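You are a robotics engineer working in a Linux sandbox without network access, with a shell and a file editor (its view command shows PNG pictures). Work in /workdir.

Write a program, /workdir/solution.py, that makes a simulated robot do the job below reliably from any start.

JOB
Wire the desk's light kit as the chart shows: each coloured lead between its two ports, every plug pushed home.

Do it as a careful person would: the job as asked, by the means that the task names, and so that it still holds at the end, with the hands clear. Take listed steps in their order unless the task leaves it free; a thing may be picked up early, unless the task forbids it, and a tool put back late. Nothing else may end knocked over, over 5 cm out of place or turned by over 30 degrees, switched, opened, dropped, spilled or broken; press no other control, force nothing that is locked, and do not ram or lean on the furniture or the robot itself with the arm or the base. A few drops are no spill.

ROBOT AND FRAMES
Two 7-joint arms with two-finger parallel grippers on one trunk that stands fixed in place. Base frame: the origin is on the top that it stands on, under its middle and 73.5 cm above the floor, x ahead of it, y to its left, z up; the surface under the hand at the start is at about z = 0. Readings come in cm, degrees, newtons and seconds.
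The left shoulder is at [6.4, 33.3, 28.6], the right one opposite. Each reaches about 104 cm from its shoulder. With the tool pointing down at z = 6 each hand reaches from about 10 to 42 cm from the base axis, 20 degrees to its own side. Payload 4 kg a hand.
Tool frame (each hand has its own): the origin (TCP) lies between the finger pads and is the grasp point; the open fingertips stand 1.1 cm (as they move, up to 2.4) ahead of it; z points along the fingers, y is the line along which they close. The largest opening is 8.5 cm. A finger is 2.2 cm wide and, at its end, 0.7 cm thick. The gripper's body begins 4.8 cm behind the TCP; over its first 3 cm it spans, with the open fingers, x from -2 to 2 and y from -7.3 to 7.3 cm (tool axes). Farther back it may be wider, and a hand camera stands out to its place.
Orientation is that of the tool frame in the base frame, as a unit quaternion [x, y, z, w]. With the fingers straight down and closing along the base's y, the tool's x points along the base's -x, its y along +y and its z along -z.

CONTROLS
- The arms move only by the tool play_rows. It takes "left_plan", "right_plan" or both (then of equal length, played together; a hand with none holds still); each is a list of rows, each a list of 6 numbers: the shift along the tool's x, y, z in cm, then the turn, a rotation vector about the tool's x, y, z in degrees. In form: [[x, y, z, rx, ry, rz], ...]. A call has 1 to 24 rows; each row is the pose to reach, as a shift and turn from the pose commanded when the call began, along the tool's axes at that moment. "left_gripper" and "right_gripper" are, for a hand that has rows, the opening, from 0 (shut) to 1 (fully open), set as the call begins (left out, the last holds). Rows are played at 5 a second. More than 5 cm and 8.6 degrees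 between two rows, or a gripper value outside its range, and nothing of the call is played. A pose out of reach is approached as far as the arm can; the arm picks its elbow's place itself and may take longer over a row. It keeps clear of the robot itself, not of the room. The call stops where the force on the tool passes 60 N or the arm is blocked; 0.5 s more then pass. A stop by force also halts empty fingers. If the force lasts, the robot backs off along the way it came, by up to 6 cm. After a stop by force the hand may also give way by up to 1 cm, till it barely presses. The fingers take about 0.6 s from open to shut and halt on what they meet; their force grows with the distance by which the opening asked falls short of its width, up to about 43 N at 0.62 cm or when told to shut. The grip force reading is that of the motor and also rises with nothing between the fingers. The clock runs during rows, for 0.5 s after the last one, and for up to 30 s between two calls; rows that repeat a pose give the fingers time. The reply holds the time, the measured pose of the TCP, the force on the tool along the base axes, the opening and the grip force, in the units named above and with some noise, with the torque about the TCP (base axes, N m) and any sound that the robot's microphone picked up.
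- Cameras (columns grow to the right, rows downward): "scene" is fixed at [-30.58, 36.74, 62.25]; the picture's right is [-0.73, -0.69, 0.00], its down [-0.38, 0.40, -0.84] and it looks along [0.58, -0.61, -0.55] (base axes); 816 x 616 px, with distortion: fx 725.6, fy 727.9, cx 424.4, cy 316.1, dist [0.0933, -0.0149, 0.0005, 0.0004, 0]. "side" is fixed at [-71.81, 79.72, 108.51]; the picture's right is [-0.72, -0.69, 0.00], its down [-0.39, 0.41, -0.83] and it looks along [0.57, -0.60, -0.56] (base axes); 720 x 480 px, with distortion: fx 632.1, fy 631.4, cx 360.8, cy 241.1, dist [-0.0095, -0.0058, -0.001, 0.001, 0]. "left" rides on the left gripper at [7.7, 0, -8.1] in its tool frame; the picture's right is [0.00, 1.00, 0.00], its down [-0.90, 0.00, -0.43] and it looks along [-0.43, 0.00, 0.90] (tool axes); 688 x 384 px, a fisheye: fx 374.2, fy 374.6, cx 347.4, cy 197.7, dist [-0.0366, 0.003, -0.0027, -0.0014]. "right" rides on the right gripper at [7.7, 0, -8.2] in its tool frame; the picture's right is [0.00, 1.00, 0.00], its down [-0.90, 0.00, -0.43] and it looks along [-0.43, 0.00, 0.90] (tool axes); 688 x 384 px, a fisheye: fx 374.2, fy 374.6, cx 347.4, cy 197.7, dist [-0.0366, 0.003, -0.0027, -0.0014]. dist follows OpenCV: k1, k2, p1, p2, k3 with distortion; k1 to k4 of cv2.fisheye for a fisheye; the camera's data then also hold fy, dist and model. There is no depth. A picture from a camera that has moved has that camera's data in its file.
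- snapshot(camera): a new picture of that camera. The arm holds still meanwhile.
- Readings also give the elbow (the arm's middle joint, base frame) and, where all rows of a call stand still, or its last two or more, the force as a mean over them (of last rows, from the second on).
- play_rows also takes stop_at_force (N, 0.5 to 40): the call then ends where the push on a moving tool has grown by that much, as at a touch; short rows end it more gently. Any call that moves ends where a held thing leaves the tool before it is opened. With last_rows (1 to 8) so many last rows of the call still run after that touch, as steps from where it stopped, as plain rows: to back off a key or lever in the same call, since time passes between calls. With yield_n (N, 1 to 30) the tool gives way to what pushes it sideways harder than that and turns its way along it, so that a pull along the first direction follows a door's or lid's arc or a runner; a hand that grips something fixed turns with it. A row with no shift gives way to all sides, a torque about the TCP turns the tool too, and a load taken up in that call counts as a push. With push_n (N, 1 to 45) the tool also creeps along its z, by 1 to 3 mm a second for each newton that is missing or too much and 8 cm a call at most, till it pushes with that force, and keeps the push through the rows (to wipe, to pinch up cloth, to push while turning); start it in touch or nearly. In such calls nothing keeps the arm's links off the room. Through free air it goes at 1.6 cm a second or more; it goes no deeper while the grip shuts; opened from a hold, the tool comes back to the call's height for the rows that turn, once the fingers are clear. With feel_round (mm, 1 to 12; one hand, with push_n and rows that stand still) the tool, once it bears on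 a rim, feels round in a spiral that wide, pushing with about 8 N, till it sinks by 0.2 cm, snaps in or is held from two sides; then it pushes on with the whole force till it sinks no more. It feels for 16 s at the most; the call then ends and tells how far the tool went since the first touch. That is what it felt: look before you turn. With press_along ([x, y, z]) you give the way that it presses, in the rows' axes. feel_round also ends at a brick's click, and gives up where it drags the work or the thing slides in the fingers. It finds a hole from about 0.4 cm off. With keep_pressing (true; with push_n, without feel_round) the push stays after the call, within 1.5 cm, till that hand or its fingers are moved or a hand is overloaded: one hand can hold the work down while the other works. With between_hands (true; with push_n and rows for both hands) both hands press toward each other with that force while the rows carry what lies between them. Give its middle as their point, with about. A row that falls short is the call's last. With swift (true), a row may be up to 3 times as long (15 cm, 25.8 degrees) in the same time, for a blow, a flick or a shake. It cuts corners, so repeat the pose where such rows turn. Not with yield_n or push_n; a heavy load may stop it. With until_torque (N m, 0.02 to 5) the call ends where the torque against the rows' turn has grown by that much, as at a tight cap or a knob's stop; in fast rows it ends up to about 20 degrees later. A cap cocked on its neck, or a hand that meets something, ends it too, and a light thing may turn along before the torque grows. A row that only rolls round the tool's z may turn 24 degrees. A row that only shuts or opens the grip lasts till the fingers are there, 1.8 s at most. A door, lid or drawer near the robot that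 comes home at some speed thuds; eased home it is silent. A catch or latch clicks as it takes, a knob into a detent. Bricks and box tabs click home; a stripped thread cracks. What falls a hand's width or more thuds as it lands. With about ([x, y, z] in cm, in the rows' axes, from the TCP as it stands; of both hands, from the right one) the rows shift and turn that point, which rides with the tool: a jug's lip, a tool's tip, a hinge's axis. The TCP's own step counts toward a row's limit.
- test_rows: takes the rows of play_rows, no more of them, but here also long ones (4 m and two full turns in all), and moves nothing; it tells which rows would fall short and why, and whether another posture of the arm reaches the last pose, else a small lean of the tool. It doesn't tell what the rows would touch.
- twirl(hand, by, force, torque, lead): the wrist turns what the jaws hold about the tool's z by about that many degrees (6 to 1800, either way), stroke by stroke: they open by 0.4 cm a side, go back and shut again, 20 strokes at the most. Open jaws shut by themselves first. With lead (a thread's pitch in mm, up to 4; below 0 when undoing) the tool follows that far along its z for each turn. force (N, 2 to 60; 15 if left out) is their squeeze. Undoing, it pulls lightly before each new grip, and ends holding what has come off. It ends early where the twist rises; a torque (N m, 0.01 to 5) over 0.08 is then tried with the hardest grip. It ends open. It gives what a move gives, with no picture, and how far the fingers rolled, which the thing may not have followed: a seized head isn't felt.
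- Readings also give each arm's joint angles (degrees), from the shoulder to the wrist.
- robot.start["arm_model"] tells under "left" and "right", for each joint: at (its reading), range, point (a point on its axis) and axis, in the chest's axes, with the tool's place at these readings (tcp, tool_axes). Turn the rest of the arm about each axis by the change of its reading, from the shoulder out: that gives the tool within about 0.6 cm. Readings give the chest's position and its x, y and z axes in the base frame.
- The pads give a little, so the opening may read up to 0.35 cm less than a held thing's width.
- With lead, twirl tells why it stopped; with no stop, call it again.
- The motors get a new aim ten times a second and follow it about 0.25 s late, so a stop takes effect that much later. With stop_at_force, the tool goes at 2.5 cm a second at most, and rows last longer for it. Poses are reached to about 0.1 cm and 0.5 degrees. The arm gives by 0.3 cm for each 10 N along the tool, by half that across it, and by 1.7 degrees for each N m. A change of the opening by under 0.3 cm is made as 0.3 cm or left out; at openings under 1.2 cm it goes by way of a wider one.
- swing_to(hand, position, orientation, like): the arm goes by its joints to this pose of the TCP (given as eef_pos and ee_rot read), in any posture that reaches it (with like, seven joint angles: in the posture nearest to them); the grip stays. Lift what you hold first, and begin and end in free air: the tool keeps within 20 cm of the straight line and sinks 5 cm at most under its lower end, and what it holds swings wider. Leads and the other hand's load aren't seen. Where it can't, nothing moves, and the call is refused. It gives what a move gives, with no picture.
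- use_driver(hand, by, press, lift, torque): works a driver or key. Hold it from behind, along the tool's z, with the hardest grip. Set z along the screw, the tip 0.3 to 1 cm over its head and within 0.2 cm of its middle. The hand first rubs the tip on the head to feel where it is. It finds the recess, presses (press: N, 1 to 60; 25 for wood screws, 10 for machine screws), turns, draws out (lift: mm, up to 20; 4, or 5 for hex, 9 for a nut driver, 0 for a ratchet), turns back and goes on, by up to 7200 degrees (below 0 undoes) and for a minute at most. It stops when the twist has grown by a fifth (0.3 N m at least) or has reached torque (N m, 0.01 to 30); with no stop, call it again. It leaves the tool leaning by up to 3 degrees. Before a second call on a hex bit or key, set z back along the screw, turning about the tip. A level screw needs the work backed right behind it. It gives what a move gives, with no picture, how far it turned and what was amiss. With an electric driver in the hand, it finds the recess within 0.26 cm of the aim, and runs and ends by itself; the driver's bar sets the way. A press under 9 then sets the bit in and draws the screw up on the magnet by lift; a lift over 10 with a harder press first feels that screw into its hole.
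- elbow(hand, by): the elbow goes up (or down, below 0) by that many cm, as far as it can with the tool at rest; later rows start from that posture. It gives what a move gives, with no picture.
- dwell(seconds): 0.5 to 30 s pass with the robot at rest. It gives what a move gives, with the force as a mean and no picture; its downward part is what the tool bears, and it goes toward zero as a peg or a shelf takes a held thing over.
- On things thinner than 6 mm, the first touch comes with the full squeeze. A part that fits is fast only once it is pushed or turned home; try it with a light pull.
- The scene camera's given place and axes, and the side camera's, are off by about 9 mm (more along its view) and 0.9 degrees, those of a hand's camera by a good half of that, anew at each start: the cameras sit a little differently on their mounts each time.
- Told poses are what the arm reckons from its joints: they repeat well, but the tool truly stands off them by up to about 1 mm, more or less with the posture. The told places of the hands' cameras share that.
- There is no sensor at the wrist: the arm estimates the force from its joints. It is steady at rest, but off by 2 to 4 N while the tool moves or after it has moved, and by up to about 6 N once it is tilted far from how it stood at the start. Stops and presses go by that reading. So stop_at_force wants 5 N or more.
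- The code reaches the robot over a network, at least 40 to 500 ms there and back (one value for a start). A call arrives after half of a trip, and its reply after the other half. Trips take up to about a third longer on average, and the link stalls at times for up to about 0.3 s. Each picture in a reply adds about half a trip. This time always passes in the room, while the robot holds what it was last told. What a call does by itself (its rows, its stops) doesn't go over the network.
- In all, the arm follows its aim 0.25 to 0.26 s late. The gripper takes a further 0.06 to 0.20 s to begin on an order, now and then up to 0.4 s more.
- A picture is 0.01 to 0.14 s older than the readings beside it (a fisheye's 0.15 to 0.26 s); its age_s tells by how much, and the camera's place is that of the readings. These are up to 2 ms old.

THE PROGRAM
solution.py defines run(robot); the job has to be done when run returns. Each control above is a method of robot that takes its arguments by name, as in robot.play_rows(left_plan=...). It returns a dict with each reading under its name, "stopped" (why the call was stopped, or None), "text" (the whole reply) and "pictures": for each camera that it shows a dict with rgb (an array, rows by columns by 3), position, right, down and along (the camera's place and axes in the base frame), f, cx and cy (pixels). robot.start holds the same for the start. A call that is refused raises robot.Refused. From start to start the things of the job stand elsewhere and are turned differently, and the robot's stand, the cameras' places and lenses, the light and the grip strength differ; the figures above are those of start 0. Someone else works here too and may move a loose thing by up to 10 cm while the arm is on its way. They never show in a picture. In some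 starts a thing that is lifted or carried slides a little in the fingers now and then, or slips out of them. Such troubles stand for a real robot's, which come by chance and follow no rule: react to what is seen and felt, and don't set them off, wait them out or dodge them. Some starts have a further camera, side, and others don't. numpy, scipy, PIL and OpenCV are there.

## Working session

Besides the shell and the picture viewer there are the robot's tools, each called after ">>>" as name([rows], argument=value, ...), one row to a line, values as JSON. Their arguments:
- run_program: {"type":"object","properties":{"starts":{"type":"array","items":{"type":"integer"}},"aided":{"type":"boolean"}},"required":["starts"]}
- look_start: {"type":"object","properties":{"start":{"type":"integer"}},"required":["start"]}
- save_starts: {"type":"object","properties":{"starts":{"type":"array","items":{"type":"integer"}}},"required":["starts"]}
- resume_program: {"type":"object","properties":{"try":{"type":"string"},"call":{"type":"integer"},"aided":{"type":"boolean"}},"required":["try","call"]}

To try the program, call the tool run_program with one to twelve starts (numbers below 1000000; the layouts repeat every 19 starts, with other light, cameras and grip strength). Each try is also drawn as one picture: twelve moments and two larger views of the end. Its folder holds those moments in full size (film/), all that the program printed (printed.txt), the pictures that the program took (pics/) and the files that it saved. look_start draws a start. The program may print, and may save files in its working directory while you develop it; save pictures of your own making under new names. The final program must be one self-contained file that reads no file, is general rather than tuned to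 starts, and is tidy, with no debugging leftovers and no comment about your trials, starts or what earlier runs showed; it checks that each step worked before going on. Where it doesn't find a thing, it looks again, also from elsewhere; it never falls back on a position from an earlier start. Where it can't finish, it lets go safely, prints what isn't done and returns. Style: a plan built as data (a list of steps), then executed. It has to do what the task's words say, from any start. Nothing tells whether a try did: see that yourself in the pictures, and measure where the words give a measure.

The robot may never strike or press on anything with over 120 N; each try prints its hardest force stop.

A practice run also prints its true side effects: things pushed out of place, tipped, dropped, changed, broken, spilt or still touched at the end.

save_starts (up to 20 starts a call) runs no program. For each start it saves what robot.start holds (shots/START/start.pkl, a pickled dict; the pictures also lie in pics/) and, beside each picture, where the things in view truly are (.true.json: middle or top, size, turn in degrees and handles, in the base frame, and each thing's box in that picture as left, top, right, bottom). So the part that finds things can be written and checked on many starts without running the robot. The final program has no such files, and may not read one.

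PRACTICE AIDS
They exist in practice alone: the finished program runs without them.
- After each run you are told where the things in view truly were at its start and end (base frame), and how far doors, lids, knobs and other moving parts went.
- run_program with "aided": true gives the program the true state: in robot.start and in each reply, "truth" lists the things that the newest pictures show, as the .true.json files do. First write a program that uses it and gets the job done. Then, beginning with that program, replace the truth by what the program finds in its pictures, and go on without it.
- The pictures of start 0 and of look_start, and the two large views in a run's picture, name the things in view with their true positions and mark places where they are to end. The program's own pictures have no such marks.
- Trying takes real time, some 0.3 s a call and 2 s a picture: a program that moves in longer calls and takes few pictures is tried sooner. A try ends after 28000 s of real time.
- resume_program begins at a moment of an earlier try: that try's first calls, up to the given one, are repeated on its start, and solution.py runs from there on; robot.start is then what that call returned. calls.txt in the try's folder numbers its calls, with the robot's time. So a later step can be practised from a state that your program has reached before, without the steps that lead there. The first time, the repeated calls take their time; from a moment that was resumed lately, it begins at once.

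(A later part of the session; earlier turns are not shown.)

>>> run_program(starts=[608,609,610,612,614,616,618,620,622,623,624,626])

```text
start 608: the program ran to its end; ended at 878 s after 413 calls; force stops 0; side effects: none; picture: runs/037_start608/film.png
truly, at the start (base frame, cm): black lead middle [15.4, -0.6, 0.3]; black plug middle [17.2, 11.8, 0.6], turned -13.0 degrees; black plug middle [19.2, -12.5, 0.6], turned -158.0 degrees; red lead middle [21.1, 1.2, 0.3]; red plug middle [23.9, 13.4, 0.7], turned -17.0 degrees; red plug middle [23.9, -11.0, 0.7], turned -163.0 degrees; yellow lead middle [18.2, -31.8, 0.3]; yellow plug middle [19.9, -19.5, 0.7], turned -12.0 degrees; yellow plug middle [22.0, -43.8, 0.7], turned -158.0 degrees; blue lead middle [26.5, -16.4, 0.3]; blue plug middle [29.9, -4.3, 0.7], turned -20.0 degrees; blue plug middle [28.6, -28.7, 0.7], turned -166.0 degrees; amber bulb middle [41.5, -56.3, 4.7], turned -90.0 degrees; white bulb middle [33.5, -56.3, 4.7], turned -90.0 degrees; end cap middle [42.5, -62.8, 1.4], turned -90.0 degrees; amber bulb middle [25.5, -56.3, 4.7], turned -90.0 degrees
truly, at the end (base frame, cm): black lead middle [23.9, 6.6, 3.0]; black plug middle [31.0, 11.0, 3.7], turned -90.0 degrees; black plug middle [31.0, 2.2, 3.7], turned -90.0 degrees; red lead middle [23.9, -7.6, 3.0]; red plug middle [31.0, -3.8, 3.7], turned -90.0 degrees; red plug middle [31.0, -11.5, 3.7], turned -90.0 degrees; yellow lead middle [24.1, -21.5, 2.9]; yellow plug middle [31.0, -16.0, 3.7], turned -90.0 degrees; yellow plug middle [31.0, -27.0, 3.7], turned -90.0 degrees; blue lead middle [25.2, -33.8, 1.1]; blue plug middle [30.9, -27.7, 1.8], turned -38.0 degrees; blue plug middle [27.9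, -31.9, 0.7], turned -54.0 degrees; amber bulb middle [25.5, -56.3, 4.7], turned -90.0 degrees; white bulb middle [33.5, -56.3, 4.7], turned -90.0 degrees; white bulb middle [17.5, -56.3, 4.7], turned -90.0 degrees; amber bulb middle [41.5, -56.3, 4.7], turned -90.0 degrees
pinch: the fingers came down on something
Not done: the blue plug is not home in DIMMER B.
Not done: the blue plug is not home in STRIP.

start 609: the program ran to its end; ended at 744 s after 385 calls; force stops 0; side effects: none; picture: runs/037_start609/film.png
truly, at the start (base frame, cm): black lead middle [13.1, -7.1, 0.3]; black plug middle [14.0, 5.4, 0.6], turned -9.0 degrees; black plug middle [17.6, -18.7, 0.6], turned -154.0 degrees; red lead middle [15.7, 3.5, 0.3]; red plug middle [19.4, 15.6, 0.7], turned -22.0 degrees; red plug middle [17.2, -8.6, 0.7], turned -168.0 degrees; yellow lead middle [27.4, -17.5, 0.3]; yellow plug middle [30.0, -5.3, 0.7], turned -16.0 degrees; yellow plug middle [30.3, -29.7, 0.7], turned -162.0 degrees; blue lead middle [25.9, -26.1, 0.4]; blue plug middle [28.1, -13.7, 0.7], turned -13.0 degrees; blue plug middle [29.0, -38.2, 0.7], turned -161.0 degrees; amber bulb middle [41.5, -51.3, 4.7], turned -90.0 degrees; white bulb middle [33.5, -51.3, 4.7], turned -90.0 degrees; end cap middle [42.5, -57.8, 1.4], turned -90.0 degrees; amber bulb middle [25.5, -51.3, 4.7], turned -90.0 degrees
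truly, at the end (base frame, cm): black lead middle [23.9, 11.4, 3.0]; black plug middle [31.0, 16.0, 3.7], turned -90.0 degrees; black plug middle [31.0, 7.2, 3.7], turned -90.0 degrees; red lead middle [24.1, -3.4, 2.8]; red plug middle [31.0, 1.2, 3.7], turned -90.0 degrees; red plug middle [31.0, -6.5, 3.7], turned -90.0 degrees; yellow lead middle [24.1, -16.2, 3.1]; yellow plug middle [31.0, -11.0, 3.7], turned -90.0 degrees; yellow plug middle [31.0, -22.0, 3.7], turned -90.0 degrees; blue lead middle [24.4, -21.9, 2.9]; blue plug middle [31.0, -15.5, 3.7], turned -89.0 degrees; blue plug middle [31.0, -28.1, 3.7], turned -90.0 degrees; amber bulb middle [25.5, -51.3, 4.7], turned -90.0 degrees; white bulb middle [33.5, -51.3, 4.7], turned -90.0 degrees; white bulb middle [17.5, -51.3, 4.7], turned -90.0 degrees; amber bulb middle [41.5, -51.3, 4.7], turned -90.0 degrees
All four leads are wired as the chart shows, with every plug home.

start 610: the program ran to its end; ended at 570 s after 281 calls; force stops 0; side effects: none; picture: runs/037_start610/film.png
truly, at the start (base frame, cm): black lead middle [27.3, 5.8, 0.3]; black plug middle [29.4, 18.1, 0.6], turned -14.0 degrees; black plug middle [30.6, -6.2, 0.6], turned -160.0 degrees; red lead middle [11.0, -6.7, 0.4]; red plug middle [11.2, 5.8, 0.7], turned -5.0 degrees; red plug middle [16.3, -18.0, 0.7], turned -150.0 degrees; yellow lead middle [13.4, -20.1, 0.3]; yellow plug middle [18.4, -8.7, 0.7], turned -28.0 degrees; yellow plug middle [13.7, -32.6, 0.7], turned -174.0 degrees; blue lead middle [22.2, -24.7, 0.3]; blue plug middle [24.1, -12.3, 0.7], turned -13.0 degrees; blue plug middle [25.8, -36.6, 0.7], turned -159.0 degrees; amber bulb middle [41.5, -51.3, 4.7], turned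 -90.0 degrees; white bulb middle [33.5, -51.3, 4.7], turned -90.0 degrees; end cap middle [42.5, -57.8, 1.4], turned -90.0 degrees; amber bulb middle [25.5, -51.3, 4.7], turned -90.0 degrees
truly, at the end (base frame, cm): black lead middle [23.9, 11.6, 3.0]; black plug middle [31.0, 16.0, 3.7], turned -90.0 degrees; black plug middle [31.0, 7.2, 3.7], turned -90.0 degrees; red lead middle [23.9, -2.6, 3.0]; red plug middle [31.0, 1.2, 3.7], turned -90.0 degrees; red plug middle [31.0, -6.5, 3.7], turned -90.0 degrees; yellow lead middle [24.1, -16.2, 3.0]; yellow plug middle [31.0, -11.0, 3.7], turned -90.0 degrees; yellow plug middle [31.0, -22.0, 3.7], turned -90.0 degrees; blue lead middle [24.4, -21.8, 2.8]; blue plug middle [31.0, -15.5, 3.7], turned -90.0 degrees; blue plug middle [31.0, -28.1, 3.7], turned -90.0 degrees; amber bulb middle [25.5, -51.3, 4.7], turned -90.0 degrees; white bulb middle [33.5, -51.3, 4.7], turned -90.0 degrees; white bulb middle [17.5, -51.3, 4.7], turned -90.0 degrees; amber bulb middle [41.5, -51.3, 4.7], turned -90.0 degrees
All four leads are wired as the chart shows, with every plug home.

start 612: the program ran to its end; ended at 575 s after 283 calls; force stops 0; side effects: none; picture: runs/037_start612/film.png
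truly, at the start (base frame, cm): black lead middle [15.2, -5.8, 0.3]; black plug middle [23.5, 3.5, 0.6], turned -46.0 degrees; black plug middle [11.7, -17.8, 0.6], turned 168.0 degrees; red lead middle [9.0, -6.1, 0.3]; red plug middle [16.2, 4.1, 0.7], turned -40.0 degrees; red plug middle [6.9, -18.4, 0.7], turned 175.0 degrees; yellow lead middle [16.4, -16.0, 0.3]; yellow plug middle [19.4, -3.9, 0.7], turned -19.0 degrees; yellow plug middle [18.8, -28.3, 0.7], turned -164.0 degrees; blue lead middle [20.8, -25.4, 0.3]; blue plug middle [26.4, -14.7, 0.7], turned -33.0 degrees; blue plug middle [19.6, -38.1, 0.7], turned -179.0 degrees; amber bulb middle [41.5, -51.3, 4.7], turned -90.0 degrees; white bulb middle [33.5, -51.3, 4.7], turned -90.0 degrees; end cap middle [42.5, -57.8, 1.4], turned -90.0 degrees; amber bulb middle [25.5, -51.3, 4.7], turned -90.0 degrees
truly, at the end (base frame, cm): black lead middle [23.9, 11.8, 2.9]; black plug middle [31.0, 16.0, 3.7], turned -90.0 degrees; black plug middle [31.0, 7.2, 3.7], turned -90.0 degrees; red lead middle [23.9, -2.6, 3.0]; red plug middle [31.0, 1.2, 3.7], turned -90.0 degrees; red plug middle [31.0, -6.5, 3.7], turned -90.0 degrees; yellow lead middle [24.1, -16.5, 3.1]; yellow plug middle [31.0, -11.0, 3.7], turned -90.0 degrees; yellow plug middle [31.0, -22.0, 3.7], turned -90.0 degrees; blue lead middle [24.5, -21.1, 3.0]; blue plug middle [31.0, -15.5, 3.7], turned -90.0 degrees; blue plug middle [31.0, -28.1, 3.7], turned -90.0 degrees; amber bulb middle [25.5, -51.3, 4.7], turned -90.0 degrees; white bulb middle [33.5, -51.3, 4.7], turned -90.0 degrees; white bulb middle [17.5, -51.3, 4.7], turned -90.0 degrees; amber bulb middle [41.5, -51.3, 4.7], turned -90.0 degrees
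All four leads are wired as the chart shows, with every plug home.

start 614: the program ran to its end; ended at 546 s after 299 calls; force stops 0; side effects: none; picture: runs/037_start614/film.png
truly, at the start (base frame, cm): black lead middle [27.8, 6.2, 0.3]; black plug middle [30.5, 18.4, 0.6], turned -17.0 degrees; black plug middle [30.6, -5.9, 0.6], turned -163.0 degrees; red lead middle [18.4, 9.3, 0.3]; red plug middle [21.3, 21.4, 0.7], turned -18.0 degrees; red plug middle [20.9, -3.0, 0.7], turned -164.0 degrees; yellow lead middle [15.3, -25.3, 0.3]; yellow plug middle [14.4, -12.9, 0.7], turned 0.0 degrees; yellow plug middle [21.5, -36.2, 0.7], turned -146.0 degrees; blue lead middle [25.9, -25.3, 0.3]; blue plug middle [29.5, -13.3, 0.7], turned -22.0 degrees; blue plug middle [27.7, -37.6, 0.7], turned -167.0 degrees; amber bulb middle [41.5, -51.3, 4.7], turned -90.0 degrees; white bulb middle [33.5, -51.3, 4.7], turned -90.0 degrees; amber bulb middle [25.5, -51.3, 4.7], turned -90.0 degrees; end cap middle [42.5, -57.8, 1.4], turned -90.0 degrees
truly, at the end (base frame, cm): black lead middle [23.9, 11.6, 3.0]; black plug middle [31.0, 16.0, 3.7], turned -90.0 degrees; black plug middle [31.0, 7.2, 3.7], turned -90.0 degrees; red lead middle [23.9, -2.6, 3.0]; red plug middle [31.0, 1.2, 3.7], turned -90.0 degrees; red plug middle [31.0, -6.5, 3.7], turned -90.0 degrees; yellow lead middle [24.1, -16.5, 3.0]; yellow plug middle [31.0, -11.0, 3.7], turned -90.0 degrees; yellow plug middle [31.0, -22.0, 3.7], turned -90.0 degrees; blue lead middle [24.4, -21.9, 2.8]; blue plug middle [31.0, -15.5, 3.7], turned -90.0 degrees; blue plug middle [31.0, -28.1, 3.7], turned -90.0 degrees; amber bulb middle [25.5, -51.3, 4.7], turned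 -90.0 degrees; white bulb middle [33.5, -51.3, 4.7], turned -90.0 degrees; white bulb middle [17.5, -51.3, 4.7], turned -90.0 degrees; amber bulb middle [41.5, -51.3, 4.7], turned -90.0 degrees
All four leads are wired as the chart shows, with every plug home.

start 616: the program ran to its end; ended at 646 s after 323 calls; force stops 0; side effects: none; picture: runs/037_start616/film.png
truly, at the start (base frame, cm): black lead middle [27.5, -8.2, 0.3]; black plug middle [30.1, 3.9, 0.6], turned -17.0 degrees; black plug middle [30.4, -20.4, 0.6], turned -162.0 degrees; red lead middle [11.8, -13.7, 0.3]; red plug middle [16.7, -2.2, 0.7], turned -27.0 degrees; red plug middle [12.4, -26.2, 0.7], turned -173.0 degrees; yellow lead middle [14.5, -31.5, 0.3]; yellow plug middle [19.5, -20.1, 0.7], turned -28.0 degrees; yellow plug middle [15.0, -44.0, 0.7], turned -173.0 degrees; blue lead middle [24.8, -40.7, 0.3]; blue plug middle [26.5, -28.3, 0.7], turned -12.0 degrees; blue plug middle [28.7, -52.5, 0.7], turned -158.0 degrees; amber bulb middle [41.5, -66.3, 4.7], turned -90.0 degrees; white bulb middle [33.5, -66.3, 4.7], turned -90.0 degrees; amber bulb middle [25.5, -66.3, 4.7], turned -90.0 degrees; end cap middle [42.5, -72.8, 1.4], turned -90.0 degrees
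truly, at the end (base frame, cm): black lead middle [23.9, -3.4, 3.0]; black plug middle [31.0, 1.0, 3.7], turned -90.0 degrees; black plug middle [31.0, -7.8, 3.7], turned -90.0 degrees; red lead middle [23.9, -17.3, 2.6]; red plug middle [31.0, -13.8, 3.6], turned -90.0 degrees; red plug middle [31.0, -21.5, 3.7], turned -90.0 degrees; yellow lead middle [24.2, -31.0, 3.0]; yellow plug middle [31.0, -26.0, 3.7], turned -90.0 degrees; yellow plug middle [31.0, -37.0, 3.7], turned -90.0 degrees; blue lead middle [24.4, -36.8, 2.9]; blue plug middle [31.0, -30.5, 3.7], turned -90.0 degrees; blue plug middle [31.0, -43.1, 3.7], turned -90.0 degrees; amber bulb middle [25.5, -66.3, 4.7], turned -90.0 degrees; white bulb middle [33.5, -66.3, 4.7], turned -90.0 degrees; white bulb middle [17.5, -66.3, 4.7], turned -90.0 degrees; castor holder middle [29.8, 61.7, 1.7], turned -90.0 degrees
All four leads are wired as the chart shows, with every plug home.

start 618: the program ran to its end; ended at 527 s after 281 calls; force stops 0; side effects: none; picture: runs/037_start618/film.png
truly, at the start (base frame, cm): black lead middle [12.2, 0.8, 0.3]; black plug middle [13.8, 13.2, 0.6], turned -10.0 degrees; black plug middle [15.9, -11.1, 0.7], turned -158.0 degrees; red lead middle [18.4, 6.2, 0.3]; red plug middle [18.1, 18.7, 0.7], turned -3.0 degrees; red plug middle [24.0, -4.9, 0.7], turned -149.0 degrees; yellow lead middle [14.2, -15.3, 0.3]; yellow plug middle [17.9, -3.4, 0.7], turned -22.0 degrees; yellow plug middle [15.9, -27.7, 0.7], turned -168.0 degrees; blue lead middle [22.7, -26.0, 0.3]; blue plug middle [26.1, -13.9, 0.7], turned -20.0 degrees; blue plug middle [24.9, -38.3, 0.7], turned -166.0 degrees; amber bulb middle [41.5, -51.3, 4.7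], turned -90.0 degrees; white bulb middle [33.5, -51.3, 4.7], turned -90.0 degrees; end cap middle [42.5, -57.8, 1.4], turned -90.0 degrees; amber bulb middle [25.5, -51.3, 4.7], turned -90.0 degrees
truly, at the end (base frame, cm): black lead middle [23.9, 11.6, 2.9]; black plug middle [31.0, 16.0, 3.7], turned -90.0 degrees; black plug middle [31.0, 7.2, 3.7], turned -90.0 degrees; red lead middle [23.9, -2.8, 3.0]; red plug middle [31.0, 1.2, 3.7], turned -90.0 degrees; red plug middle [31.0, -6.5, 3.7], turned -90.0 degrees; yellow lead middle [24.1, -16.5, 3.0]; yellow plug middle [31.0, -11.0, 3.7], turned -90.0 degrees; yellow plug middle [31.0, -22.0, 3.7], turned -90.0 degrees; blue lead middle [24.4, -21.9, 2.8]; blue plug middle [31.0, -15.5, 3.7], turned -90.0 degrees; blue plug middle [31.0, -28.1, 3.7], turned -90.0 degrees; amber bulb middle [25.5, -51.3, 4.7], turned -90.0 degrees; white bulb middle [33.5, -51.3, 4.7], turned -90.0 degrees; white bulb middle [17.5, -51.3, 4.7], turned -90.0 degrees; amber bulb middle [41.5, -51.3, 4.7], turned -90.0 degrees
All four leads are wired as the chart shows, with every plug home.

start 620: the program ran to its end; ended at 711 s after 345 calls; force stops 0; side effects: none; picture: runs/037_start620/film.png
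truly, at the start (base frame, cm): black lead middle [25.0, -13.2, 0.3]; black plug middle [27.8, -1.0, 0.6], turned -17.0 degrees; black plug middle [27.8, -25.4, 0.6], turned -163.0 degrees; red lead middle [18.5, -10.5, 0.3]; red plug middle [23.4, 1.0, 0.7], turned -27.0 degrees; red plug middle [19.1, -23.0, 0.7], turned -173.0 degrees; yellow lead middle [17.6, -45.0, 0.3]; yellow plug middle [19.6, -32.7, 0.7], turned -14.0 degrees; yellow plug middle [21.0, -57.0, 0.7], turned -160.0 degrees; blue lead middle [24.6, -46.1, 0.3]; blue plug middle [29.5, -34.6, 0.7], turned -27.0 degrees; blue plug middle [25.2, -58.5, 0.7], turned -173.0 degrees; amber bulb middle [41.5, -71.3, 4.7], turned -90.0 degrees; white bulb middle [33.5, -71.3, 4.7], turned -90.0 degrees; castor socket middle [33.0, 5.0, 2.0], turned -90.0 degrees; castor socket middle [37.6, 9.4, 2.0], turned -90.0 degrees
truly, at the end (base frame, cm): black lead middle [23.9, -8.4, 2.8]; black plug middle [31.0, -4.0, 3.6], turned -90.0 degrees; black plug middle [31.0, -12.8, 3.7], turned -90.0 degrees; red lead middle [23.9, -22.9, 2.9]; red plug middle [31.0, -18.8, 3.7], turned -90.0 degrees; red plug middle [31.0, -26.5, 3.7], turned -90.0 degrees; yellow lead middle [24.1, -36.5, 2.8]; yellow plug middle [31.0, -31.0, 3.6], turned -90.0 degrees; yellow plug middle [31.0, -42.0, 3.7], turned -90.0 degrees; blue lead middle [24.4, -41.9, 2.7]; blue plug middle [31.0, -35.5, 3.7], turned -90.0 degrees; blue plug middle [31.0, -48.1, 3.6], turned -90.0 degrees; amber bulb middle [25.5, -71.3, 4.7], turned -90.0 degrees; castor holder middle [29.8, 56.7, 1.7], turned -90.0 degrees; white bulb middle [33.5, -71.3, 4.7], turned -90.0 degrees; white bulb middle [17.5, -71.3, 4.7], turned -90.0 degrees
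pinch: the fingers did not close on what they were meant to
All four leads are wired as the chart shows, with every plug home.

start 622: the program ran to its end; ended at 525 s after 276 calls; force stops 0; side effects: none; picture: runs/037_start622/film.png
truly, at the start (base frame, cm): black lead middle [26.9, 1.7, 0.3]; black plug middle [29.7, 13.9, 0.6], turned -17.0 degrees; black plug middle [29.6, -10.5, 0.6], turned -163.0 degrees; red lead middle [10.8, -6.0, 0.3]; red plug middle [16.2, 5.3, 0.7], turned -30.0 degrees; red plug middle [10.8, -18.5, 0.7], turned -176.0 degrees; yellow lead middle [13.5, -20.5, 0.3]; yellow plug middle [15.4, -8.2, 0.7], turned -13.0 degrees; yellow plug middle [17.1, -32.5, 0.7], turned -159.0 degrees; blue lead middle [25.0, -29.0, 0.3]; blue plug middle [29.5, -17.3, 0.7], turned -26.0 degrees; blue plug middle [25.9, -41.4, 0.7], turned -171.0 degrees; amber bulb middle [41.5, -56.3, 4.7], turned -90.0 degrees; white bulb middle [33.5, -56.3, 4.7], turned -90.0 degrees; end cap middle [42.5, -62.8, 1.4], turned -90.0 degrees; amber bulb middle [25.5, -56.3, 4.7], turned -90.0 degrees
truly, at the end (base frame, cm): black lead middle [23.9, 6.6, 3.0]; black plug middle [31.0, 11.0, 3.7], turned -90.0 degrees; black plug middle [31.0, 2.2, 3.7], turned -90.0 degrees; red lead middle [23.9, -7.6, 3.0]; red plug middle [31.0, -3.8, 3.7], turned -90.0 degrees; red plug middle [31.0, -11.5, 3.7], turned -90.0 degrees; yellow lead middle [24.1, -21.5, 3.1]; yellow plug middle [31.0, -16.0, 3.7], turned -90.0 degrees; yellow plug middle [31.0, -27.0, 3.7], turned -90.0 degrees; blue lead middle [24.4, -26.9, 2.9]; blue plug middle [31.0, -20.5, 3.7], turned -90.0 degrees; blue plug middle [31.0, -33.1, 3.7], turned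 -90.0 degrees; amber bulb middle [25.5, -56.3, 4.7], turned -90.0 degrees; white bulb middle [33.5, -56.3, 4.7], turned -90.0 degrees; white bulb middle [17.5, -56.3, 4.7], turned -90.0 degrees; amber bulb middle [41.5, -56.3, 4.7], turned -90.0 degrees
All four leads are wired as the chart shows, with every plug home.

start 623: the program ran to its end; ended at 636 s after 333 calls; force stops 0; side effects: none; picture: runs/037_start623/film.png
truly, at the start (base frame, cm): black lead middle [21.9, -3.8, 0.3]; black plug middle [25.0, 8.3, 0.6], turned -19.0 degrees; black plug middle [24.3, -16.0, 0.6], turned -164.0 degrees; red lead middle [8.2, -7.5, 0.3]; red plug middle [7.9, 5.0, 0.7], turned -3.0 degrees; red plug middle [13.9, -18.7, 0.7], turned -149.0 degrees; yellow lead middle [16.1, -35.8, 0.3]; yellow plug middle [18.9, -23.6, 0.7], turned -17.0 degrees; yellow plug middle [18.9, -48.0, 0.7], turned -163.0 degrees; blue lead middle [22.5, -36.9, 0.3]; blue plug middle [24.8, -24.6, 0.7], turned -15.0 degrees; blue plug middle [25.7, -49.0, 0.7], turned -161.0 degrees; amber bulb middle [36.5, -61.3, 4.7], turned -90.0 degrees; white bulb middle [28.5, -61.3, 4.7], turned -90.0 degrees; end cap middle [37.5, -67.8, 1.4], turned -90.0 degrees; amber bulb middle [20.5, -61.3, 4.7], turned -90.0 degrees
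truly, at the end (base frame, cm): black lead middle [18.9, 1.6, 3.0]; black plug middle [26.0, 6.0, 3.7], turned -90.0 degrees; black plug middle [26.0, -2.8, 3.7], turned -90.0 degrees; red lead middle [18.9, -12.9, 2.8]; red plug middle [26.0, -8.8, 3.7], turned -90.0 degrees; red plug middle [26.0, -16.5, 3.7], turned -90.0 degrees; yellow lead middle [19.1, -26.8, 3.1]; yellow plug middle [26.0, -21.0, 3.7], turned -90.0 degrees; yellow plug middle [26.0, -32.0, 3.7], turned -90.0 degrees; blue lead middle [19.4, -31.9, 2.8]; blue plug middle [26.0, -25.5, 3.7], turned -90.0 degrees; blue plug middle [26.0, -38.1, 3.7], turned -90.0 degrees; white bulb middle [28.5, -61.3, 4.7], turned -90.0 degrees; amber bulb middle [20.5, -61.3, 4.7], turned -90.0 degrees; amber bulb middle [36.5, -61.3, 4.7], turned -90.0 degrees; white bulb middle [12.5, -61.3, 4.7], turned -90.0 degrees
All four leads are wired as the chart shows, with every plug home.

start 624: the program ran to its end; ended at 535 s after 280 calls; force stops 0; side effects: none; picture: runs/037_start624/film.png
truly, at the start (base frame, cm): black lead middle [14.4, 2.3, 0.3]; black plug middle [15.3, 14.7, 0.6], turned -9.0 degrees; black plug middle [18.9, -9.4, 0.6], turned -156.0 degrees; red lead middle [10.7, -3.3, 0.5]; red plug middle [18.2, 6.6, 0.7], turned -43.0 degrees; red plug middle [8.4, -15.5, 0.7], turned 173.0 degrees; yellow lead middle [13.2, -22.4, 0.3]; yellow plug middle [12.9, -9.9, 0.7], turned -3.0 degrees; yellow plug middle [18.7, -33.6, 0.7], turned -149.0 degrees; blue lead middle [24.7, -25.3, 0.3]; blue plug middle [25.5, -12.8, 0.7], turned -8.0 degrees; blue plug middle [29.4, -36.9, 0.7], turned -154.0 degrees; amber bulb middle [41.5, -51.3, 4.7], turned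 -90.0 degrees; white bulb middle [33.5, -51.3, 4.7], turned -90.0 degrees; end cap middle [42.5, -57.8, 1.4], turned -90.0 degrees; amber bulb middle [25.5, -51.3, 4.7], turned -90.0 degrees
truly, at the end (base frame, cm): black lead middle [23.9, 11.6, 3.0]; black plug middle [31.0, 16.0, 3.7], turned -90.0 degrees; black plug middle [31.0, 7.2, 3.7], turned -90.0 degrees; red lead middle [23.9, -2.4, 3.0]; red plug middle [31.0, 1.2, 3.7], turned -90.0 degrees; red plug middle [31.0, -6.5, 3.7], turned -90.0 degrees; yellow lead middle [24.1, -16.5, 3.1]; yellow plug middle [31.0, -11.0, 3.7], turned -90.0 degrees; yellow plug middle [31.0, -22.0, 3.7], turned -90.0 degrees; blue lead middle [24.4, -21.8, 2.9]; blue plug middle [31.0, -15.5, 3.7], turned -89.0 degrees; blue plug middle [31.0, -28.1, 3.7], turned -90.0 degrees; amber bulb middle [25.5, -51.3, 4.7], turned -90.0 degrees; white bulb middle [33.5, -51.3, 4.7], turned -90.0 degrees; white bulb middle [17.5, -51.3, 4.7], turned -90.0 degrees; amber bulb middle [41.5, -51.3, 4.7], turned -90.0 degrees
All four leads are wired as the chart shows, with every plug home.

start 626: the program ran to its end; ended at 619 s after 320 calls; force stops 0; side effects: none; picture: runs/037_start626/film.png
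truly, at the start (base frame, cm): black lead middle [26.5, -3.4, 0.3]; black plug middle [28.5, 8.9, 0.6], turned -14.0 degrees; black plug middle [30.1, -15.4, 0.6], turned -159.0 degrees; red lead middle [15.7, -3.6, 0.3]; red plug middle [21.4, 7.5, 0.7], turned -32.0 degrees; red plug middle [15.3, -16.1, 0.7], turned -177.0 degrees; yellow lead middle [17.3, -32.0, 0.3]; yellow plug middle [22.2, -20.5, 0.7], turned -28.0 degrees; yellow plug middle [17.8, -44.5, 0.7], turned -173.0 degrees; blue lead middle [24.6, -35.1, 0.3]; blue plug middle [28.5, -23.2, 0.7], turned -23.0 degrees; blue plug middle [26.1, -47.5, 0.7], turned -169.0 degrees; amber bulb middle [41.5, -61.3, 4.7], turned -90.0 degrees; white bulb middle [33.5, -61.3, 4.7], turned -90.0 degrees; amber bulb middle [25.5, -61.3, 4.7], turned -90.0 degrees; bulb holder middle [29.5, -61.3, 1.3], turned -90.0 degrees
truly, at the end (base frame, cm): black lead middle [23.9, 1.6, 3.0]; black plug middle [31.0, 6.0, 3.7], turned -90.0 degrees; black plug middle [31.0, -2.8, 3.7], turned -90.0 degrees; red lead middle [23.9, -12.6, 3.0]; red plug middle [31.0, -8.8, 3.7], turned -90.0 degrees; red plug middle [31.0, -16.5, 3.7], turned -90.0 degrees; yellow lead middle [24.1, -26.5, 3.0]; yellow plug middle [31.0, -21.0, 3.7], turned -90.0 degrees; yellow plug middle [31.0, -32.0, 3.7], turned -90.0 degrees; blue lead middle [24.4, -31.9, 2.9]; blue plug middle [31.0, -25.5, 3.7], turned -90.0 degrees; blue plug middle [31.0, -38.1, 3.7], turned -90.0 degrees; amber bulb middle [25.5, -61.3, 4.7], turned -90.0 degrees; white bulb middle [33.5, -61.3, 4.7], turned -90.0 degrees; white bulb middle [17.5, -61.3, 4.7], turned -90.0 degrees; amber bulb middle [41.5, -61.3, 4.7], turned -90.0 degrees
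All four leads are wired as the chart shows, with every plug home.
```

View /workdir/runs/037_start608/film.png

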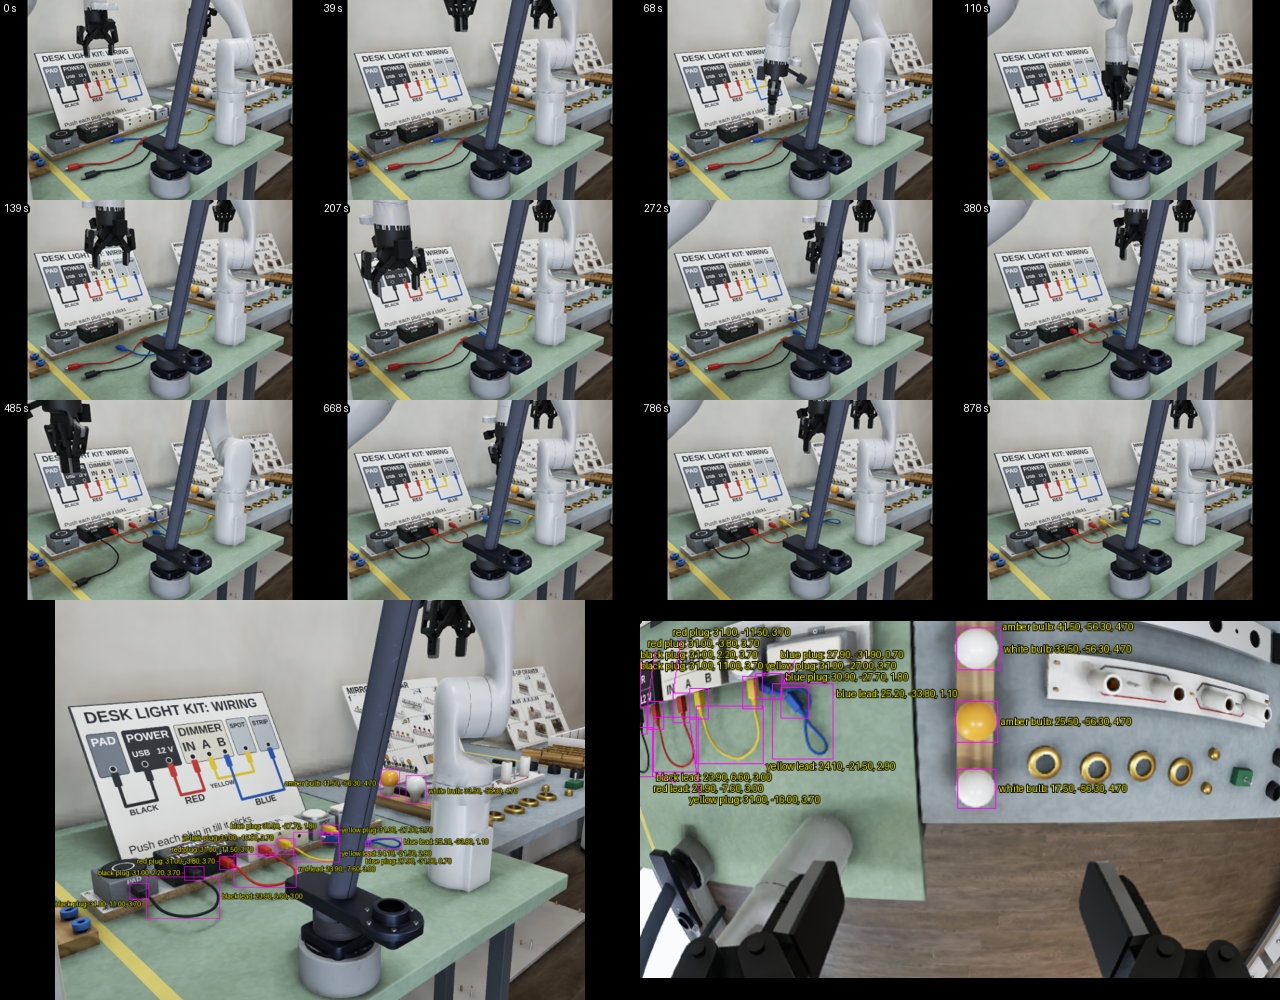

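```bash
cd /workdir; awk '{printf "%s %s %s | ", $1,$2,substr($4,1,4)} NR%10==0{print ""}' runs/037_start608/calls.txt | head -24; ls runs/037_start608/pics/*.png | sed 's/.*\///' | tr '\n' ' '
```

```text
1 9.9 swin | 2 10.1 test | 3 11.2 play | 4 13.5 swin | 5 13.7 test | 6 15.6 play | 7 15.7 snap | 8 19.4 play | 9 23.7 swin | 10 23.9 snap | 
11 26.2 swin | 12 26.4 snap | 13 28.8 swin | 14 28.9 snap | 15 31.2 swin | 16 31.4 snap | 17 34.1 swin | 18 34.3 snap | 19 36.8 swin | 20 36.9 snap | 
21 37.2 test | 22 39.5 play | 23 46.6 swin | 24 46.7 test | 25 47.8 play | 26 49.7 play | 27 53.5 swin | 28 53.6 test | 29 55.1 play | 30 55.3 snap | 
31 57.7 swin | 32 57.8 snap | 33 60.6 swin | 34 60.8 snap | 35 63.0 swin | 36 63.2 snap | 37 68.3 swin | 38 68.5 snap | 39 70.7 swin | 40 70.9 snap | 
41 73.0 test | 42 74.5 play | 43 81.0 swin | 44 87.6 swin | 45 89.5 play | 46 89.7 snap | 47 92.9 swin | 48 93.1 snap | 49 104.1 play | 50 109.3 swin | 
51 109.5 test | 52 109.6 snap | 53 109.9 test | 54 111.0 play | 55 115.1 play | 56 116.7 play | 57 122.2 play | 58 125.2 play | 59 127.5 play | 60 129.2 play | 
61 130.6 play | 62 131.7 play | 63 131.9 test | 64 133.2 play | 65 136.9 swin | 66 138.8 play | 67 138.9 snap | 68 142.2 swin | 69 142.4 snap | 70 152.6 play | 
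71 156.3 swin | 72 156.5 test | 73 156.6 snap | 74 157.0 test | 75 158.1 play | 76 162.2 play | 77 163.8 play | 78 169.3 play | 79 174.7 play | 80 176.2 play | 
81 176.4 snap | 82 176.7 test | 83 179.0 play | 84 181.3 play | 85 184.8 play | 86 185.7 play | 87 187.1 play | 88 188.6 play | 89 189.5 play | 90 189.7 test | 
91 190.9 play | 92 192.8 swin | 93 194.5 play | 94 194.6 snap | 95 197.8 swin | 96 198.0 snap | 97 206.7 swin | 98 206.8 snap | 99 209.9 swin | 100 210.1 snap | 
101 212.1 swin | 102 212.3 snap | 103 228.3 play | 104 230.4 swin | 105 230.6 test | 106 230.8 snap | 107 231.1 test | 108 232.3 play | 109 236.4 play | 110 237.8 play | 
111 241.3 play | 112 243.6 play | 113 245.2 play | 114 246.7 play | 115 247.6 play | 116 247.8 test | 117 249.0 play | 118 251.8 swin | 119 253.5 play | 120 253.7 snap | 
121 256.9 swin | 122 257.0 snap | 123 266.3 swin | 124 266.5 snap | 125 269.3 swin | 126 269.5 snap | 127 271.5 swin | 128 271.7 snap | 129 285.6 play | 130 289.6 swin | 
131 289.8 test | 132 289.9 snap | 133 290.2 test | 134 291.3 play | 135 295.4 play | 136 297.1 play | 137 302.5 play | 138 302.7 snap | 139 303.0 test | 140 305.3 play | 
141 307.9 play | 142 311.2 play | 143 312.2 play | 144 313.7 play | 145 315.2 play | 146 316.0 play | 147 316.2 test | 148 317.5 play | 149 319.4 swin | 150 321.2 play | 
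151 321.4 snap | 152 324.6 swin | 153 324.8 snap | 154 337.7 play | 155 342.0 swin | 156 342.2 test | 157 342.4 snap | 158 342.7 test | 159 343.8 play | 160 347.6 play | 
161 349.3 play | 162 354.8 play | 163 357.9 play | 164 358.1 snap | 165 358.4 test | 166 360.7 play | 167 363.4 play | 168 366.6 play | 169 367.5 play | 170 369.0 play | 
171 370.4 play | 172 371.3 play | 173 371.5 test | 174 372.8 play | 175 374.3 swin | 176 376.2 play | 177 376.4 snap | 178 379.6 swin | 179 379.8 snap | 180 386.6 swin | 
181 386.8 snap | 182 388.8 swin | 183 389.0 snap | 184 391.8 swin | 185 392.0 snap | 186 406.1 play | 187 409.0 swin | 188 409.1 test | 189 409.3 snap | 190 409.6 test | 
191 410.7 play | 192 414.6 play | 193 416.2 play | 194 421.7 play | 195 427.2 play | 196 427.3 snap | 197 427.7 test | 198 429.9 play | 199 432.6 play | 200 435.8 play | 
201 436.7 play | 202 438.2 play | 203 439.7 play | 204 440.6 play | 205 440.7 test | 206 442.0 play | 207 443.8 swin | 208 445.6 play | 209 445.8 snap | 210 449.0 swin | 
211 449.2 snap | 212 456.7 swin | 213 456.9 snap | 214 458.9 swin | 215 459.1 snap | 216 461.9 swin | 217 462.1 snap | 218 478.0 swin | 219 479.5 play | 220 485.1 swin | 
221 485.2 test | 222 487.1 play | 223 487.3 test | 224 487.4 snap | 225 487.7 test | 226 488.8 play | 227 492.9 play | 228 494.6 play | 229 500.0 play | 230 503.5 play | 
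231 503.6 snap | 232 503.9 test | 233 506.2 play | 234 508.9 play | 235 512.2 play | 236 513.0 play | 237 514.5 play | 238 515.9 play | 239 516.9 play | 240 517.0 test | 
000_left.png 000_right.png 000_scene.png 000_side.png 009_left.png 013_left.png 015_left.png 018_left.png 020_left.png 023_left.png 025_left.png 038_right.png 040_right.png 043_right.png 045_right.png 048_right.png 050_right.png 059_left.png 062_left.png 067_left.png 086_left.png 089_left.png 094_left.png 104_left.png 118_left.png 121_left.png 124_left.png 126_left.png 128_left.png 133_left.png 148_left.png 151_left.png 153_left.png 155_left.png 158_left.png 163_left.png 169_left.png 183_left.png 186_left.png 191_left.png 198_left.png 212_left.png 214_left.png 217_left.png 219_left.png 221_left.png 226_left.png 233_left.png 247_left.png 249_left.png 252_left.png 254_left.png 256_left.png 264_right.png 271_right.png 285_right.png 287_right.png 289_right.png 291_right.png 303_right.png 310_left.png 321_left.png 323_left.png 325_left.png 328_left.png 330_left.png 334_left.png 350_left.png 352_left.png 354_left.png 356_left.png 358_left.png 363_left.png 370_left.png 384_left.png 386_left.png 388_left.png 390_left.png 392_left.png 396_left.png 404_left.png 417_left.png 419_left.png 421_left.png 423_left.png 425_left.png 431_right.png 433_right.png 435_right.png 437_right.png 439_right.png 443_left.png 445_left.png 447_left.png 449_left.png 451_left.png 454_right.png 456_right.png 458_right.png 460_right.png 463_right.png 
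```

```bash
cd /workdir && cmp solution.py old/solution_final_037.py && wc -l src/*.py && ls runs/037_start608 && ls runs/037_start608/pics | grep png | wc -l && cat runs/037_start608/printed.txt && ls runs/037_start608/pics | grep png | tr '\n' ' '
```

```text
   37 src/a_head.py
  244 src/b_arm.py
  110 src/c_view.py
  115 src/e_board.py
  334 src/f_leads.py
  512 src/g_plan.py
  325 src/h_job.py
   22 src/y_dev.py
 1699 total
calls.txt
film
film.png
pics
printed.txt
solution.py
101
pinch: the fingers came down on something
Not done: the blue plug is not home in DIMMER B.
Not done: the blue plug is not home in STRIP.
000_left.png 000_right.png 000_scene.png 000_side.png 009_left.png 013_left.png 015_left.png 018_left.png 020_left.png 023_left.png 025_left.png 038_right.png 040_right.png 043_right.png 045_right.png 048_right.png 050_right.png 059_left.png 062_left.png 067_left.png 086_left.png 089_left.png 094_left.png 104_left.png 118_left.png 121_left.png 124_left.png 126_left.png 128_left.png 133_left.png 148_left.png 151_left.png 153_left.png 155_left.png 158_left.png 163_left.png 169_left.png 183_left.png 186_left.png 191_left.png 198_left.png 212_left.png 214_left.png 217_left.png 219_left.png 221_left.png 226_left.png 233_left.png 247_left.png 249_left.png 252_left.png 254_left.png 256_left.png 264_right.png 271_right.png 285_right.png 287_right.png 289_right.png 291_right.png 303_right.png 310_left.png 321_left.png 323_left.png 325_left.png 328_left.png 330_left.png 334_left.png 350_left.png 352_left.png 354_left.png 356_left.png 358_left.png 363_left.png 370_left.png 384_left.png 386_left.png 388_left.png 390_left.png 392_left.png 396_left.png 404_left.png 417_left.png 419_left.png 421_left.png 423_left.png 425_left.png 431_right.png 433_right.png 435_right.png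 437_right.png 439_right.png 443_left.png 445_left.png 447_left.png 449_left.png 451_left.png 454_right.png 456_right.png 458_right.png 460_right.png 463_right.png 
```

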